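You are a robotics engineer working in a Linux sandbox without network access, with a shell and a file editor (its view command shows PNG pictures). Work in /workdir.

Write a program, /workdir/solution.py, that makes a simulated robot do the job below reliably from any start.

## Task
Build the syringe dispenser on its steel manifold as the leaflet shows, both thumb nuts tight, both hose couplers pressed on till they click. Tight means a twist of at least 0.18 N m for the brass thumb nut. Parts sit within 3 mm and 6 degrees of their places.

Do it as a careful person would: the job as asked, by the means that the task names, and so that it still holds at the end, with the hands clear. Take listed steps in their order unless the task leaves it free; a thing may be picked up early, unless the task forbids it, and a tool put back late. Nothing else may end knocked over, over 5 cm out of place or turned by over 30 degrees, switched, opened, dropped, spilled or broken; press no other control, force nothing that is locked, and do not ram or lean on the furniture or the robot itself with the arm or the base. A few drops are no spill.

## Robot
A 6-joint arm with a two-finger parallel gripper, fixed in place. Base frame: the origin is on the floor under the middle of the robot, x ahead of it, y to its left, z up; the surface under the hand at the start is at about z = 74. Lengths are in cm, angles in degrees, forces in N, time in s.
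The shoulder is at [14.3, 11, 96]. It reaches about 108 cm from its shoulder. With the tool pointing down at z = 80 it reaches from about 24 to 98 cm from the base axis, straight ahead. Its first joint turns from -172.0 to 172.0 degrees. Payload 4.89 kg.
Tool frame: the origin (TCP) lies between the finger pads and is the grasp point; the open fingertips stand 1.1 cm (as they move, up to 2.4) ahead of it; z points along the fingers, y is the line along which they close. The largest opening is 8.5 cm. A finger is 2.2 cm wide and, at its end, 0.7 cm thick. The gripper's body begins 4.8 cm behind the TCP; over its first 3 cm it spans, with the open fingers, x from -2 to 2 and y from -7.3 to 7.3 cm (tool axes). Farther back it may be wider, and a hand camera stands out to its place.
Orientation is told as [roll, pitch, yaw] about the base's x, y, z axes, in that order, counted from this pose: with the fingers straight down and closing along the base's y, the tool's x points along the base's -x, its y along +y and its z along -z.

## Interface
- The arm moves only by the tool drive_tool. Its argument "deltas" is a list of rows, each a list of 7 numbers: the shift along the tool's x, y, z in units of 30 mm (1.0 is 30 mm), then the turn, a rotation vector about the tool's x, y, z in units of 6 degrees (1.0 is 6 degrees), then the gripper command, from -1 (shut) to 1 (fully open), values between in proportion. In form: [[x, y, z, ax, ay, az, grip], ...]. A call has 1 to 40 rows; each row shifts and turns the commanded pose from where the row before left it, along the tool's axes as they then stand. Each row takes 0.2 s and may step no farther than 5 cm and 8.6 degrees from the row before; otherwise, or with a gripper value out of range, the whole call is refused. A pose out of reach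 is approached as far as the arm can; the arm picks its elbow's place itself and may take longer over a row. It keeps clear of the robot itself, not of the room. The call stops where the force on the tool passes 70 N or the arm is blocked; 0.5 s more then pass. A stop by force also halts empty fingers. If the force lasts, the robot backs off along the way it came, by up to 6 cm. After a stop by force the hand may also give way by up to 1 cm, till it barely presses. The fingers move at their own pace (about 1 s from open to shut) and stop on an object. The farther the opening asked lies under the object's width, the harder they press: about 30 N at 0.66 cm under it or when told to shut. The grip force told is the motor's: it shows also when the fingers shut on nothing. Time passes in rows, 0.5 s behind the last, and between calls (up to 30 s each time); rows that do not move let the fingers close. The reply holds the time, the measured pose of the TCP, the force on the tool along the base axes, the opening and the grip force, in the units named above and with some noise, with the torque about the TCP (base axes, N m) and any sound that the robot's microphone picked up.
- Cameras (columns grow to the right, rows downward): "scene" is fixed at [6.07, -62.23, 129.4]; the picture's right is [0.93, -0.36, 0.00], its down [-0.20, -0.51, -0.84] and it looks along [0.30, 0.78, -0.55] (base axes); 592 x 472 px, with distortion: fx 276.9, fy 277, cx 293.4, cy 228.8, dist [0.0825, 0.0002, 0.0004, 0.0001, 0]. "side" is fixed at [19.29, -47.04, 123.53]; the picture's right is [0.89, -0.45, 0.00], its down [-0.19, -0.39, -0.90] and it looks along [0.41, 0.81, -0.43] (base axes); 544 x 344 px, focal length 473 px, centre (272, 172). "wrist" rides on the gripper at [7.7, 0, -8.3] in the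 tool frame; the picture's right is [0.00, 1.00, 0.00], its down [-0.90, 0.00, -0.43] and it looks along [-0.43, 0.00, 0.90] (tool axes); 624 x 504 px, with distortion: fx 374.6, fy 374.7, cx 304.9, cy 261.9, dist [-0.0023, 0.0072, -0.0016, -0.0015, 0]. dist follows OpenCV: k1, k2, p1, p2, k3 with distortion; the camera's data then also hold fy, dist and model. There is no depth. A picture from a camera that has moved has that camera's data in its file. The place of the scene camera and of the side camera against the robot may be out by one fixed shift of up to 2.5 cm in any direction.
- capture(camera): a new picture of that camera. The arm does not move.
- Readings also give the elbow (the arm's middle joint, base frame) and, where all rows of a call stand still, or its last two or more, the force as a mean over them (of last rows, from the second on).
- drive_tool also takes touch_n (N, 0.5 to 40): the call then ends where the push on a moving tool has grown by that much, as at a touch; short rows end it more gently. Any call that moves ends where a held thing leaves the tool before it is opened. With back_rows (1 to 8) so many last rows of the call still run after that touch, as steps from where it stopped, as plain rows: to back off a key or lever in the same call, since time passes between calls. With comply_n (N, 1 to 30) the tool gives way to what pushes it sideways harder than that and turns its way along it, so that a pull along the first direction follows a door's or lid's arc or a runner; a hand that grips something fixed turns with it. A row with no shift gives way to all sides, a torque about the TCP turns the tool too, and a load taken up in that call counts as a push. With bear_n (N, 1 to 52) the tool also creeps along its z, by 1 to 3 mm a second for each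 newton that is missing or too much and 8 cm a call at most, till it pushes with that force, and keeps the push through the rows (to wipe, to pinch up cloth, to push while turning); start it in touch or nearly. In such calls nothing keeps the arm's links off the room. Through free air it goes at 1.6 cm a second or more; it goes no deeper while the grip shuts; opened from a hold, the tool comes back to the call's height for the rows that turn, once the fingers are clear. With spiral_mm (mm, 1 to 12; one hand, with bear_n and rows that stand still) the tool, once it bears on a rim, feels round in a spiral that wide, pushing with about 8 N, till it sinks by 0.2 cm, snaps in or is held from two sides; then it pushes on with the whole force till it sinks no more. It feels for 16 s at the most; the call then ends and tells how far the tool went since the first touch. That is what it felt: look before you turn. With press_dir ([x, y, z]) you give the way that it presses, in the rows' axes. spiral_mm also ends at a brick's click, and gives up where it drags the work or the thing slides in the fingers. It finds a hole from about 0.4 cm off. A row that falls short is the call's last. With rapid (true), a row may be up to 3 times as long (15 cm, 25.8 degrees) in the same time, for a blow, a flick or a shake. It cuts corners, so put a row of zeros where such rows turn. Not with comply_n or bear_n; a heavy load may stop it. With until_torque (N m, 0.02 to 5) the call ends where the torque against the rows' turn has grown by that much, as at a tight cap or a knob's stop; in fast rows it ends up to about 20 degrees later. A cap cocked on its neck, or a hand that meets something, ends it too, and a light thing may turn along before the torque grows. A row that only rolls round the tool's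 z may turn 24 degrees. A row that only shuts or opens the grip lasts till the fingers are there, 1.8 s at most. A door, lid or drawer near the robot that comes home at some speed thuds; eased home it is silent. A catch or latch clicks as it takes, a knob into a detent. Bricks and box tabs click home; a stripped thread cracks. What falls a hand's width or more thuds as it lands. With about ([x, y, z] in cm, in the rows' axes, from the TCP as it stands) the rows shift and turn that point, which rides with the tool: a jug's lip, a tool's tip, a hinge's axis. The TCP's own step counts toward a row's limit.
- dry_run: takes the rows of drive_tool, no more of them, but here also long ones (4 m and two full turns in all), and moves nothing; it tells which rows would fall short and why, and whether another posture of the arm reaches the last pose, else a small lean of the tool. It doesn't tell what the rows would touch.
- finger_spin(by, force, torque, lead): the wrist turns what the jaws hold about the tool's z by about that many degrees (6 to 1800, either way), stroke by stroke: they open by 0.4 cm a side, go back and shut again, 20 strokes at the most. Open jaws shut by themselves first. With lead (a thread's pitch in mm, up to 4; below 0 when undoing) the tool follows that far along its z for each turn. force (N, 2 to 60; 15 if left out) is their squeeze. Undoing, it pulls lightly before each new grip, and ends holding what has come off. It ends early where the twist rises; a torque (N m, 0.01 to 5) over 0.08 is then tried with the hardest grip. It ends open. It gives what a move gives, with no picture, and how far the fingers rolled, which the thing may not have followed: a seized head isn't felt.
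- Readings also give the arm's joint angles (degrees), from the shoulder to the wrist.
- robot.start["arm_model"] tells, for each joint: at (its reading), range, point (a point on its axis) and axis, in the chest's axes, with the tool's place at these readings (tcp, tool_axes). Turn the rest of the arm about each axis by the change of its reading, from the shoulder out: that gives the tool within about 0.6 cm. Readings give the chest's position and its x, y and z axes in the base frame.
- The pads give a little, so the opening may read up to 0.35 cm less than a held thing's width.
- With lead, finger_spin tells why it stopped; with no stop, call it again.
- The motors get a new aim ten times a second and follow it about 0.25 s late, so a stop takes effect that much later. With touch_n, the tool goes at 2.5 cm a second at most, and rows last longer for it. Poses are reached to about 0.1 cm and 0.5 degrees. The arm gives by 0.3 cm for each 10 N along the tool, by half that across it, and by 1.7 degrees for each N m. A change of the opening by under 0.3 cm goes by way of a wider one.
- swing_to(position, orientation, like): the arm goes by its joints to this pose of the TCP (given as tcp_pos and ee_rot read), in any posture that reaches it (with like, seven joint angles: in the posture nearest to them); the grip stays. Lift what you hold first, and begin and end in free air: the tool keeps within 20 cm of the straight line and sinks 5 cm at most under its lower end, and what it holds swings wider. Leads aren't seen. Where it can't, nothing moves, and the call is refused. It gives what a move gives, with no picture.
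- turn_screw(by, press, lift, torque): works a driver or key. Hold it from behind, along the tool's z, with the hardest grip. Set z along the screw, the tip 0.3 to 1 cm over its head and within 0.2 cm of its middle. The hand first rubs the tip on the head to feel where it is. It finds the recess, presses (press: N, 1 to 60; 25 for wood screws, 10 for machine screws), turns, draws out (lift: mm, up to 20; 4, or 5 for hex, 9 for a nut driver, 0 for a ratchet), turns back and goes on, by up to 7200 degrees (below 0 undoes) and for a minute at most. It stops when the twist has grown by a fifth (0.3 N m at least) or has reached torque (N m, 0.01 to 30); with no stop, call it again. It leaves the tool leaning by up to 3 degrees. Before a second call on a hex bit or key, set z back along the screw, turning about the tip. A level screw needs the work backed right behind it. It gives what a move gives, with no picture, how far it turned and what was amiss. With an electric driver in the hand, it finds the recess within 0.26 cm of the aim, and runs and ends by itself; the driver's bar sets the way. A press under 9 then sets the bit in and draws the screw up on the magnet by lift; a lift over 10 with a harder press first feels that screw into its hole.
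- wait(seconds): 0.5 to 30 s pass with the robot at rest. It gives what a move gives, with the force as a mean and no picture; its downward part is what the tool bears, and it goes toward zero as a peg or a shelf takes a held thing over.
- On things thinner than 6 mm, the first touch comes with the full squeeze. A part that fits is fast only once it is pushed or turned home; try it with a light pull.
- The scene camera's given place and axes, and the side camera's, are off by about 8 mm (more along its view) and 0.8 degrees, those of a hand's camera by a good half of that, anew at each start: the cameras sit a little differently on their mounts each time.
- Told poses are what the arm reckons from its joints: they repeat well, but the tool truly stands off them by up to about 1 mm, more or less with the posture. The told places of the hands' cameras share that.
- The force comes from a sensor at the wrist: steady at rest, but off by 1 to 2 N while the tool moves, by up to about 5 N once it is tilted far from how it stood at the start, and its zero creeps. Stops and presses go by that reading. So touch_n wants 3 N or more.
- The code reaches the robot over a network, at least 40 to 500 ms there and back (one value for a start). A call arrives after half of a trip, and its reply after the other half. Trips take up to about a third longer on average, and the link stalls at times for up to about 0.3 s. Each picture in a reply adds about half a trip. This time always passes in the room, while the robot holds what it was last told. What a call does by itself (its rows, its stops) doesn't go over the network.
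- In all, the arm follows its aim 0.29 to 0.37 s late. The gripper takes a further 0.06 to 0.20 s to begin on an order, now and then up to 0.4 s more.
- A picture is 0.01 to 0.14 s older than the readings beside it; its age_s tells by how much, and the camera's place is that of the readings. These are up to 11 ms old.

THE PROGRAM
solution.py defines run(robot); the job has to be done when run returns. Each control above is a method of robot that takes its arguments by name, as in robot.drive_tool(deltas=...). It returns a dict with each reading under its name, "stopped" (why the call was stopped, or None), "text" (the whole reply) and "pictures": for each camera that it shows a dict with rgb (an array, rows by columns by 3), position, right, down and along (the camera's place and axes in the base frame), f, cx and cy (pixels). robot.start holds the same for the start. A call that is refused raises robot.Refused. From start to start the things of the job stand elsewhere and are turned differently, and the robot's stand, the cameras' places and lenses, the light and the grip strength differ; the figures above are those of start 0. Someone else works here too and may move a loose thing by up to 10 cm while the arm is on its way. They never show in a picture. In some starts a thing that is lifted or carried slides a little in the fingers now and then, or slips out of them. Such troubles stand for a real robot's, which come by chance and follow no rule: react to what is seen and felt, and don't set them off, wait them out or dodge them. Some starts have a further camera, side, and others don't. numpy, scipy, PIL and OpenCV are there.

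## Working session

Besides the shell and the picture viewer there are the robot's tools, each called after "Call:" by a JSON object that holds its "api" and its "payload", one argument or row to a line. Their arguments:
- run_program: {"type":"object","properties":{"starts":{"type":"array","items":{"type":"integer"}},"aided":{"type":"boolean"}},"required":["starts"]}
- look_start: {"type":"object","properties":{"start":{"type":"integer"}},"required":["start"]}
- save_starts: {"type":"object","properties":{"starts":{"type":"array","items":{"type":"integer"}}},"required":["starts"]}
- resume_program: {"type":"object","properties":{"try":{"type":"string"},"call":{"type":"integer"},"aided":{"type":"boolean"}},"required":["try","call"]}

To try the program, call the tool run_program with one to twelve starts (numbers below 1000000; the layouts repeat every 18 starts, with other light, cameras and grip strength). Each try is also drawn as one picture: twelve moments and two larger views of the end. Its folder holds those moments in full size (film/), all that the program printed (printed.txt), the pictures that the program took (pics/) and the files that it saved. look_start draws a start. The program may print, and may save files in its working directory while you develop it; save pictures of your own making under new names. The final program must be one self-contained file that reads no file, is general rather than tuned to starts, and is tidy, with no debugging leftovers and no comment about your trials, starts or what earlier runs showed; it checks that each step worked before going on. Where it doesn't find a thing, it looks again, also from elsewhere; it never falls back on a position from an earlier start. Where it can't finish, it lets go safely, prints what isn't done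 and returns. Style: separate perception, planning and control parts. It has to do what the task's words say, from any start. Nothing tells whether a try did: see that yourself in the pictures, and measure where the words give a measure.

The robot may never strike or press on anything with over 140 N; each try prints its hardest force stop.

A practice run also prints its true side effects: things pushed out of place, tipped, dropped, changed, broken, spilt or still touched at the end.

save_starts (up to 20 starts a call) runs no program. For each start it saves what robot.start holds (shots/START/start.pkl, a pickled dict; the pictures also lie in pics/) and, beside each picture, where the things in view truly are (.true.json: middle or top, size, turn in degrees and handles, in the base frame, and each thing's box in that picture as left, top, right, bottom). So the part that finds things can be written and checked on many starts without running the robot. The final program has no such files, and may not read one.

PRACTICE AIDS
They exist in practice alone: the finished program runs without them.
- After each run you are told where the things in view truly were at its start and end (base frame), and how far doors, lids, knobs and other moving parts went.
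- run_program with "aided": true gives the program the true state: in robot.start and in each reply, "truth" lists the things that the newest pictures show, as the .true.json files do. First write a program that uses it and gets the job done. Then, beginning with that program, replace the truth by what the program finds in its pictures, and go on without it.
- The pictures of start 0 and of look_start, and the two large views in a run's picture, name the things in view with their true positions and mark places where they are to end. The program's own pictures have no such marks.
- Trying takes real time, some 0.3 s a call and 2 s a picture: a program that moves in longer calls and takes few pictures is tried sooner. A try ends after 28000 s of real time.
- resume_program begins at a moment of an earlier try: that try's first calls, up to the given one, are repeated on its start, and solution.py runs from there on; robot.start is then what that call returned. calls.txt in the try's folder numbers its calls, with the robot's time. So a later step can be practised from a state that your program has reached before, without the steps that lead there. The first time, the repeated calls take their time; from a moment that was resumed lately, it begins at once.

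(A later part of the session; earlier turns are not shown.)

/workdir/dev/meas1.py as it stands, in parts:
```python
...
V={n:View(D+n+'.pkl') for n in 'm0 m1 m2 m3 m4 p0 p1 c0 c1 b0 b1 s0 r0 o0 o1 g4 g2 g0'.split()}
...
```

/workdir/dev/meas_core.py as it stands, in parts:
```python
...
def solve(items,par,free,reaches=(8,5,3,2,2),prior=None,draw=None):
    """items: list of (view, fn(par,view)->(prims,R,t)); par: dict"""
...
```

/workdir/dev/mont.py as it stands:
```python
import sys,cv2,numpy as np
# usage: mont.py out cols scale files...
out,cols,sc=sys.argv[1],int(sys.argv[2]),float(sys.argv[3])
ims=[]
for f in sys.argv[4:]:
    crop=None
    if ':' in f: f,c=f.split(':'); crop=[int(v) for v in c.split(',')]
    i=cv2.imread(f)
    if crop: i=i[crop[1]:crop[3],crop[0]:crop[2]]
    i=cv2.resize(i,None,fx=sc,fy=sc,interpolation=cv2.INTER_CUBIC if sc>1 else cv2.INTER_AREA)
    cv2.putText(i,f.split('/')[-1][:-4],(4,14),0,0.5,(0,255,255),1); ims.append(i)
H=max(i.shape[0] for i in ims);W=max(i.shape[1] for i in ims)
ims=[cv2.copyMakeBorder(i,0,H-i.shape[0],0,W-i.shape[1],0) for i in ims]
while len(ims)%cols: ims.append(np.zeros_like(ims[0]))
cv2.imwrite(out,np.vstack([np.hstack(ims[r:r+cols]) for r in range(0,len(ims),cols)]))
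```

View /tmp/a.png

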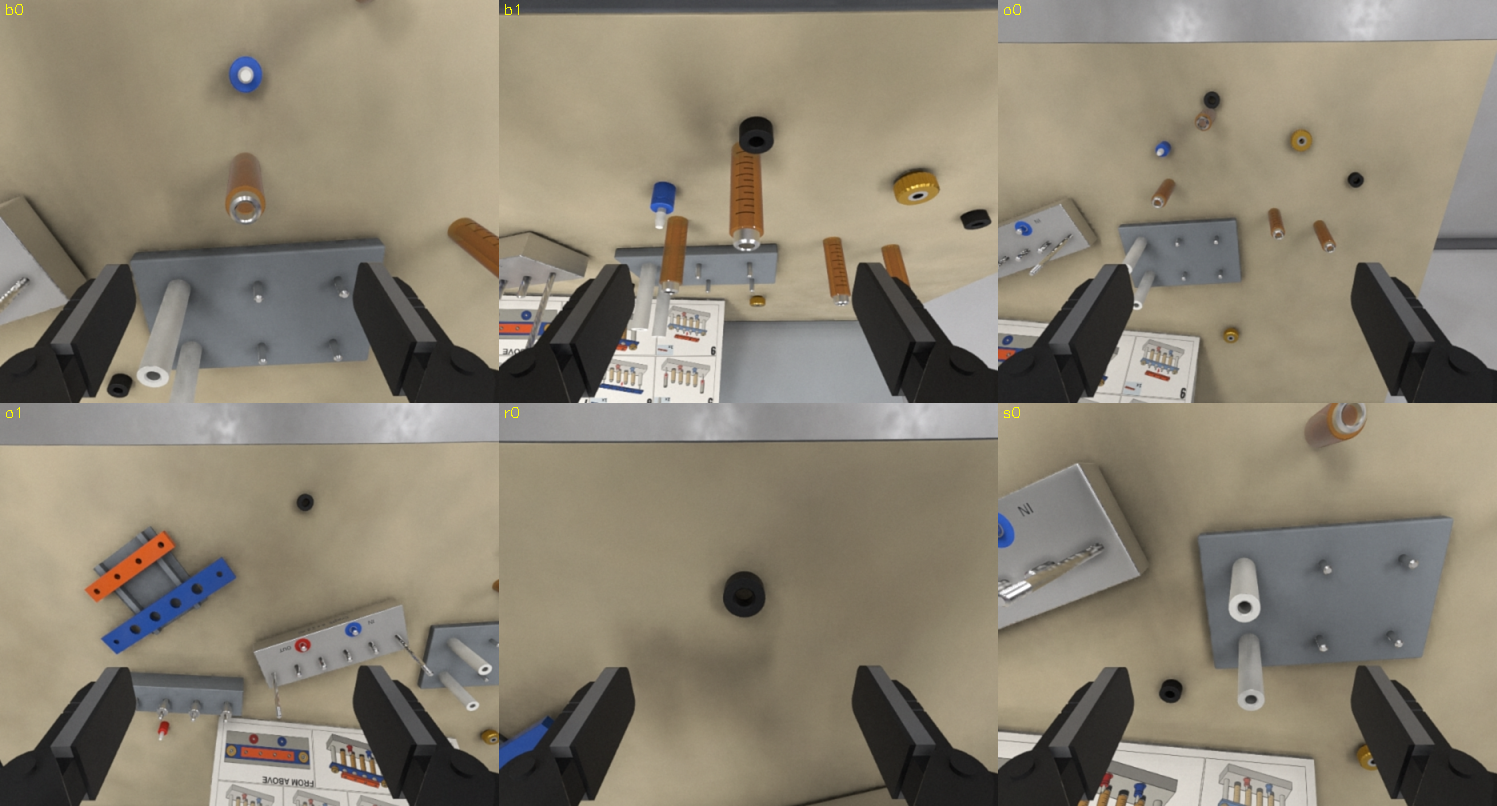

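View /tmp/b.png

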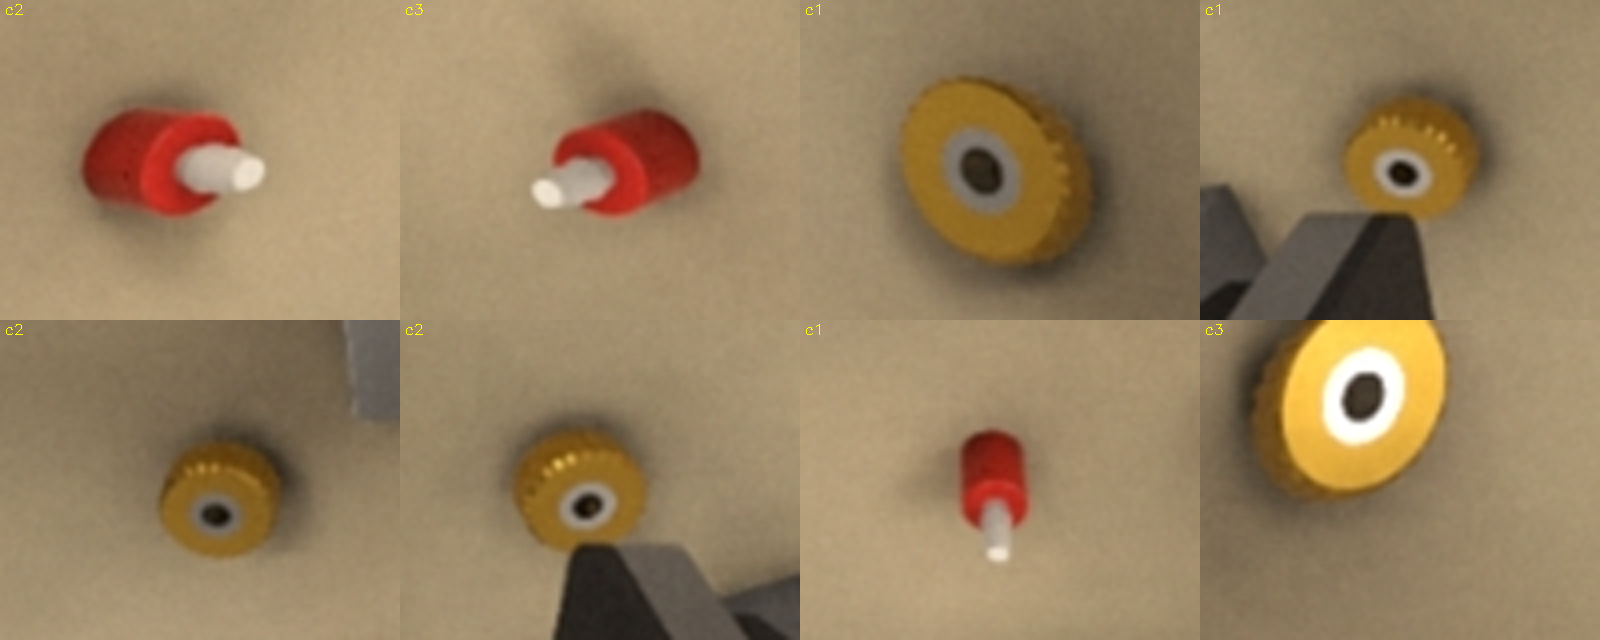

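```bash
cd /workdir/dev; cat > meas5.py <<'E'
from meas1 import *
par=pickle.load(open('/tmp/par3.pkl','rb')) if __import__('os').path.exists('/tmp/par3.pkl') else None
par.update(mf=0,mk=0,mu=0,mv=0,CX=55.37,CY=29.75,cr=.8,ch=2.0,br=.35,bh=3.4,br2=.3,NX=54.44,NY=47.19,nr=1.45,n0=.4,n1=1.4,ni=.65,nh=.3)
def cou(p,v): return [('c',0,0,0,p['ch'],p['cr']),('c',0,0,p['ch'],p['bh']-.4,p['br'],'s'),('c',0,0,p['bh']-.3,p['bh'],p['br2'],'ts')],np.eye(3),np.array([p['CX'],p['CY'],p['Z']])
def nut(p,v): return [('c',0,0,p['n0'],p['n1'],p['nr']),('o',0,0,p['n1']+.001,p['ni']),('o',0,0,p['n1']+.001,p['nh'])],np.eye(3),np.array([p['NX'],p['NY'],p['Z']])
it=[(V[n],cou) for n in 'b0 b1 o0'.split()]+[(V[n],nut) for n in 'b1 o0'.split()]
p=solve(it,par,'CX CY NX NY'.split(),reaches=(8,5,3))
p=solve(it,p,'CX CY NX NY cr ch br bh br2 nr n0 n1 ni nh'.split(),reaches=(3,3,2,2),draw=('/tmp/v1.png',320,320,5))
print(p['Z'])
E
ls /tmp/par*; python3 meas5.py
```

```text
/tmp/par.pkl
/tmp/par2.pkl
/tmp/par3.pkl
rms med 0.919 {'CX': 55.401, 'CY': 29.768, 'NX': 54.596, 'NY': 47.36}
rms med 0.294 {'CX': 55.399, 'CY': 29.748, 'NX': 54.416, 'NY': 47.227, 'cr': 0.791, 'ch': 1.771, 'br': 0.356, 'bh': 3.479, 'br2': 0.351, 'nr': 1.289, 'n0': 0.5, 'n1': 1.521, 'ni': 0.6, 'nh': 0.3}
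73.94973892315528
```

View /tmp/v1.png

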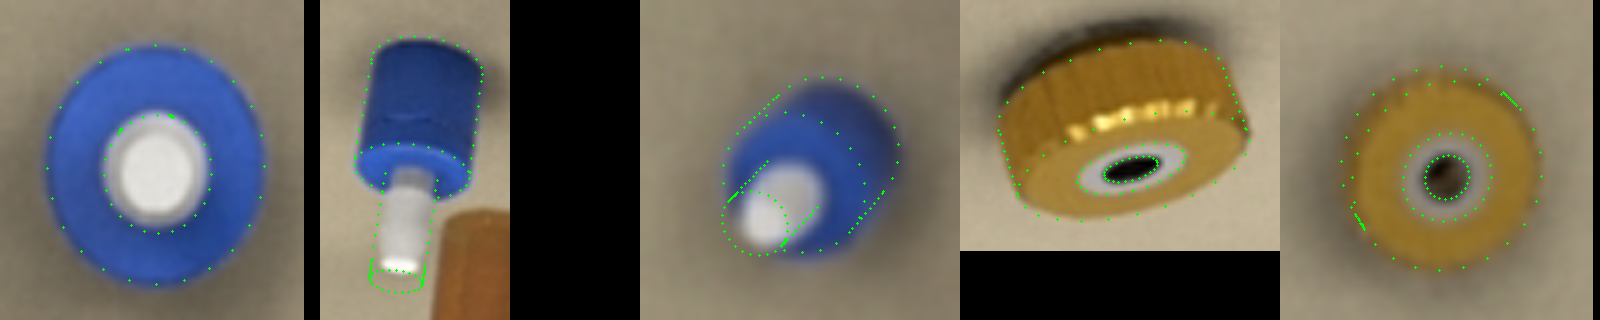

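```bash
cd /workdir
python3 - <<'E'
import pickle,numpy as np,glob
from scipy.spatial.transform import Rotation as Rot
np.set_printoptions(precision=5,suppress=True,linewidth=160)
d=pickle.load(open('runs/009_start201/c2.pkl','rb')); c=d['pictures']['wrist']
print({k:v for k,v in c.items() if k!='rgb'}); print({k:v for k,v in d['last'].items() if k not in('truth','pictures')})
R0=np.diag([-1.,1,-1])
for r in sorted(glob.glob('runs/00[89]_*')):
    d=pickle.load(open(r+'/c2.pkl','rb')); c=d['pictures']['wrist']; l=d['last']
    Rt=Rot.from_euler('xyz',l['ee_rot'],degrees=True).as_matrix()@R0
    C=np.array([c['right'],c['down'],c['along']]).T
    M=[t for t in pickle.load(open(r+'/truth.pkl','rb')) if 'manif' in t['name']][0]
    print(r,(Rt.T@(np.array(c['position'])-l['tcp_pos'])).round(2),(Rt.T@C)[:,2].round(3),c['f'],c['cx'],c['cy'],M['centre'],M['yaw'])
s=pickle.load(open('shots/0/start.pkl','rb')); print(s['arm_model'], s.keys())
for n in range(18):
    s=pickle.load(open(f'shots/{n}/start.pkl','rb')); print(n,s['tcp_pos'],s['ee_rot'],s['chest position'],s['joint angles'])
E
python3 dev/mont.py /tmp/a.png 4 0.62 runs/008_start{0,1,2,5}/c1.png runs/009_start2{02,04,05,06,07,08,09,10,11,12,14}/c1.png
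```

```text
{'position': array([ 59.  ,  27.49, 102.32]), 'right': array([ 0.9857, -0.1684, -0.0031]), 'down': array([-0.1507, -0.8902,  0.43  ]), 'along': array([-0.0751, -0.4234, -0.9029]), 'f': 374.6, 'cx': 304.9, 'cy': 261.9, 'fy': 374.7, 'dist': array([-0.0023,  0.0072, -0.0016, -0.0015,  0.    ]), 'model': 'radial', 'age_s': 0.036}
{'stopped': None, 'text': "clock: 24.0\ntcp_pos: [57.69, 19.9, 94.02]\nee_rot: [-0.1, 0.0, -99.8]\nforce: [-0.8, -0.6, 0.9]\nmoment: [0.08, -0.12, -0.01]\nfinger_gap: 8.51\ngrasp_force: 0.1\njoint angles: [7.0, 13.1, 0.0, 106.2, 119.1, 89.9, 106.8]\nelbow: [15.42, 1.9, 137.4]\njoints allow a turn about the tool's z of: [60.0, -280.0]\nchest position: [-0.01, 0.01, 95.99]\nchest axes: [[1.0, 0.0, 0.0], [0.0, 1.0, 0.0], [0.0, 0.0, 1.0]]", 'clock': 24.0, 'tcp_pos': [57.69, 19.9, 94.02], 'ee_rot': [-0.1, 0.0, -99.8], 'force': [-0.8, -0.6, 0.9], 'moment': [0.08, -0.12, -0.01], 'finger_gap': 8.51, 'grasp_force': 0.1, 'joint angles': [7.0, 13.1, 0.0, 106.2, 119.1, 89.9, 106.8], 'elbow': [15.42, 1.9, 137.4], "joints allow a turn about the tool's z of": [60.0, -280.0], 'chest position': [-0.01, 0.01, 95.99], 'chest axes': [[1.0, 0.0, 0.0], [0.0, 1.0, 0.0], [0.0, 0.0, 1.0]]}
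runs/008_start0 [ 7.7   0.01 -8.29] [-0.43   0.001  0.903] 374.6 304.9 261.9 [70.1, 20.9, 79.6] 179.0
runs/008_start1 [ 7.38  0.01 -7.66] [-0.43   0.     0.903] 374.6 304.9 261.9 [59.9, -34.6, 79.6] 71.0
runs/008_start2 [ 7.67  0.03 -8.29] [-0.43  -0.     0.903] 374.6 304.9 261.9 [71.3, 20.4, 79.6] -91.0
runs/008_start5 [ 7.71 -0.01 -8.28] [-0.431 -0.001  0.902] 374.6 304.9 261.9 [56.4, 13.5, 79.6] -97.0
runs/009_start201 [ 7.7  -0.02 -8.3 ] [-0.43  -0.     0.903] 374.6 304.9 261.9 [57.6, 20.0, 79.6] -96.0
runs/009_start202 [ 7.67 -0.04 -8.26] [-0.43   0.002  0.903] 374.6 304.9 261.9 [69.3, 7.1, 79.6] -70.0
runs/009_start204 [ 7.71  0.01 -8.31] [-0.428  0.001  0.904] 374.6 304.9 261.9 [68.6, 13.3, 79.6] -92.0
runs/009_start205 [ 7.69  0.05 -8.28] [-0.431 -0.     0.903] 374.6 304.9 261.9 [72.8, 26.5, 79.6] -118.0
runs/009_start206 [ 7.76  0.   -8.26] [-0.43   0.001  0.903] 374.6 304.9 261.9 [73.2, 21.4, 79.6] 1.0
runs/009_start207 [ 7.72  0.01 -8.26] [-0.431 -0.     0.902] 374.6 304.9 261.9 [76.5, 12.6, 79.6] -153.0
runs/009_start208 [ 7.66 -0.04 -8.25] [-0.43   0.     0.903] 374.6 304.9 261.9 [72.0, 22.4, 79.6] -80.0
runs/009_start209 [ 7.65 -0.02 -8.28] [-0.429  0.001  0.903] 374.6 304.9 261.9 [60.5, 7.6, 79.6] -75.0
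runs/009_start210 [ 7.67 -0.05 -8.29] [-0.429  0.     0.903] 374.6 304.9 261.9 [72.8, 17.5, 79.6] -102.0
runs/009_start211 [ 7.68 -0.02 -8.26] [-0.431  0.001  0.902] 374.6 304.9 261.9 [66.3, 27.0, 79.6] 73.0
runs/009_start212 [ 7.66 -0.03 -8.26] [-0.431 -0.001  0.903] 374.6 304.9 261.9 [62.9, 11.0, 79.6] -107.0
runs/009_start214 [ 7.72 -0.   -8.26] [-0.431  0.001  0.902] 374.6 304.9 261.9 [53.7, 14.0, 79.6] -86.0
{'at': [-37.18, -11.12, 0.0, 107.46, 96.44, 90.09, -37.13], 'range': [[-170.0, 170.0], [-95.0, 112.0], [0.0, 0.0], [2.0, 164.0], [-66.0, 273.0], [-170.0, 170.0], [-175.0, 175.0]], 'point': [[6.0, 0.0, 0.0], [14.34, 11.0, 0.0], [14.34, 11.0, 0.0], [-0.11, 5.51, 41.7], [30.94, -18.03, 37.38], [38.61, -7.91, 37.38], [46.58, -13.98, 27.4]], 'axis': [[0.0, 0.0, 1.0], [0.6043, 0.7968, 0.0], [0.0, 0.0, 0.0], [0.6043, 0.7968, 0.0], [-0.6043, -0.7968, 0.0], [-0.7968, 0.6043, -0.0019], [0.0005, -0.0025, -1.0]], 'slides': [False, False, False, False, False, False, False], 'tcp': [46.59, -14.01, 13.19], 'tool_axes': [[-1.0, 0.0007, -0.0005], [0.0007, 1.0, -0.0025], [0.0005, -0.0025, -1.0]]} dict_keys(['stopped', 'text', 'clock', 'tcp_pos', 'ee_rot', 'force', 'moment', 'finger_gap', 'grasp_force', 'joint angles', 'elbow', 'chest position', 'chest axes', 'pictures', 'arm_model'])
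0 [46.59, -14.0, 109.2] [-0.1, 0.0, 0.0] [-0.01, 0.01, 95.99] [-37.2, -11.1, 0.0, 107.5, 96.4, 90.1, -37.1]
1 [32.02, -30.92, 109.64] [-0.1, 0.0, 0.1] [0.0, -0.01, 96.0] [-69.3, -14.9, 0.0, 109.7, 94.8, 90.0, -69.4]
2 [52.76, 23.24, 101.45] [0.0, 0.0, 0.0] [-0.01, -0.01, 96.0] [11.6, 4.6, 0.0, 104.4, 108.9, 90.0, 11.5]
3 [23.49, 56.17, 99.43] [0.0, 0.0, 0.0] [0.01, -0.01, 96.0] [59.5, 14.3, 0.0, 95.9, 110.2, 90.0, 59.5]
4 [64.42, 0.09, 105.25] [0.0, -0.1, 0.0] [0.0, 0.01, 96.01] [-13.2, 11.5, 0.0, 90.5, 102.1, 90.0, -13.2]
5 [55.05, 0.37, 103.9] [0.0, 0.0, 0.0] [0.02, -0.0, 95.99] [-15.4, -0.8, 0.0, 106.2, 105.4, 90.0, -15.5]
6 [55.85, -28.3, 107.03] [0.0, 0.0, 0.0] [0.02, -0.0, 95.99] [-43.1, 9.6, 0.0, 90.2, 99.9, 90.0, -43.1]
7 [45.37, -3.55, 101.72] [-0.1, -0.1, 0.1] [-0.01, -0.01, 96.0] [-24.9, -14.2, 0.0, 121.0, 107.0, 90.0, -25.0]
8 [49.32, -22.03, 105.08] [-0.1, 0.0, 0.0] [-0.0, -0.01, 95.99] [-42.9, -1.9, 0.0, 105.5, 103.6, 90.1, -42.9]
9 [52.16, 20.53, 103.6] [0.0, 0.0, 0.0] [0.02, 0.01, 95.99] [8.6, 1.3, 0.0, 104.5, 105.8, 90.0, 8.6]
10 [55.93, 3.94, 101.88] [0.0, 0.0, 0.0] [-0.01, -0.01, 95.99] [-11.0, 1.4, 0.0, 107.0, 108.5, 90.0, -11.0]
11 [55.63, 6.53, 108.52] [-0.1, 0.0, 0.0] [0.01, 0.01, 96.0] [-8.0, -0.7, 0.0, 99.2, 98.5, 90.1, -8.0]
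12 [37.2, 24.02, 101.9] [0.0, 0.0, 0.0] [-0.01, -0.0, 95.99] [17.7, -14.4, 0.0, 120.8, 106.4, 90.0, 17.7]
13 [49.12, 21.69, 106.72] [-0.1, 0.0, 0.0] [-0.03, -0.0, 96.0] [10.6, -2.8, 0.0, 103.9, 101.1, 90.1, 10.7]
14 [53.01, 18.21, 102.15] [0.0, -0.1, 0.0] [0.01, -0.01, 96.0] [5.7, 1.7, 0.0, 106.3, 108.1, 90.0, 5.8]
15 [50.49, -6.39, 100.15] [-0.1, 0.1, -0.1] [-0.0, -0.01, 96.0] [-25.5, -5.0, 0.0, 115.9, 110.9, 90.1, -25.4]
16 [42.92, -11.89, 106.79] [0.0, 0.0, 0.0] [-0.01, -0.01, 95.99] [-38.0, -16.9, 0.0, 115.3, 98.3, 90.0, -38.1]
17 [37.33, 22.93, 107.51] [0.0, -0.1, 0.0] [0.01, 0.01, 96.01] [16.0, -17.1, 0.0, 114.3, 97.3, 90.0, 16.0]
```

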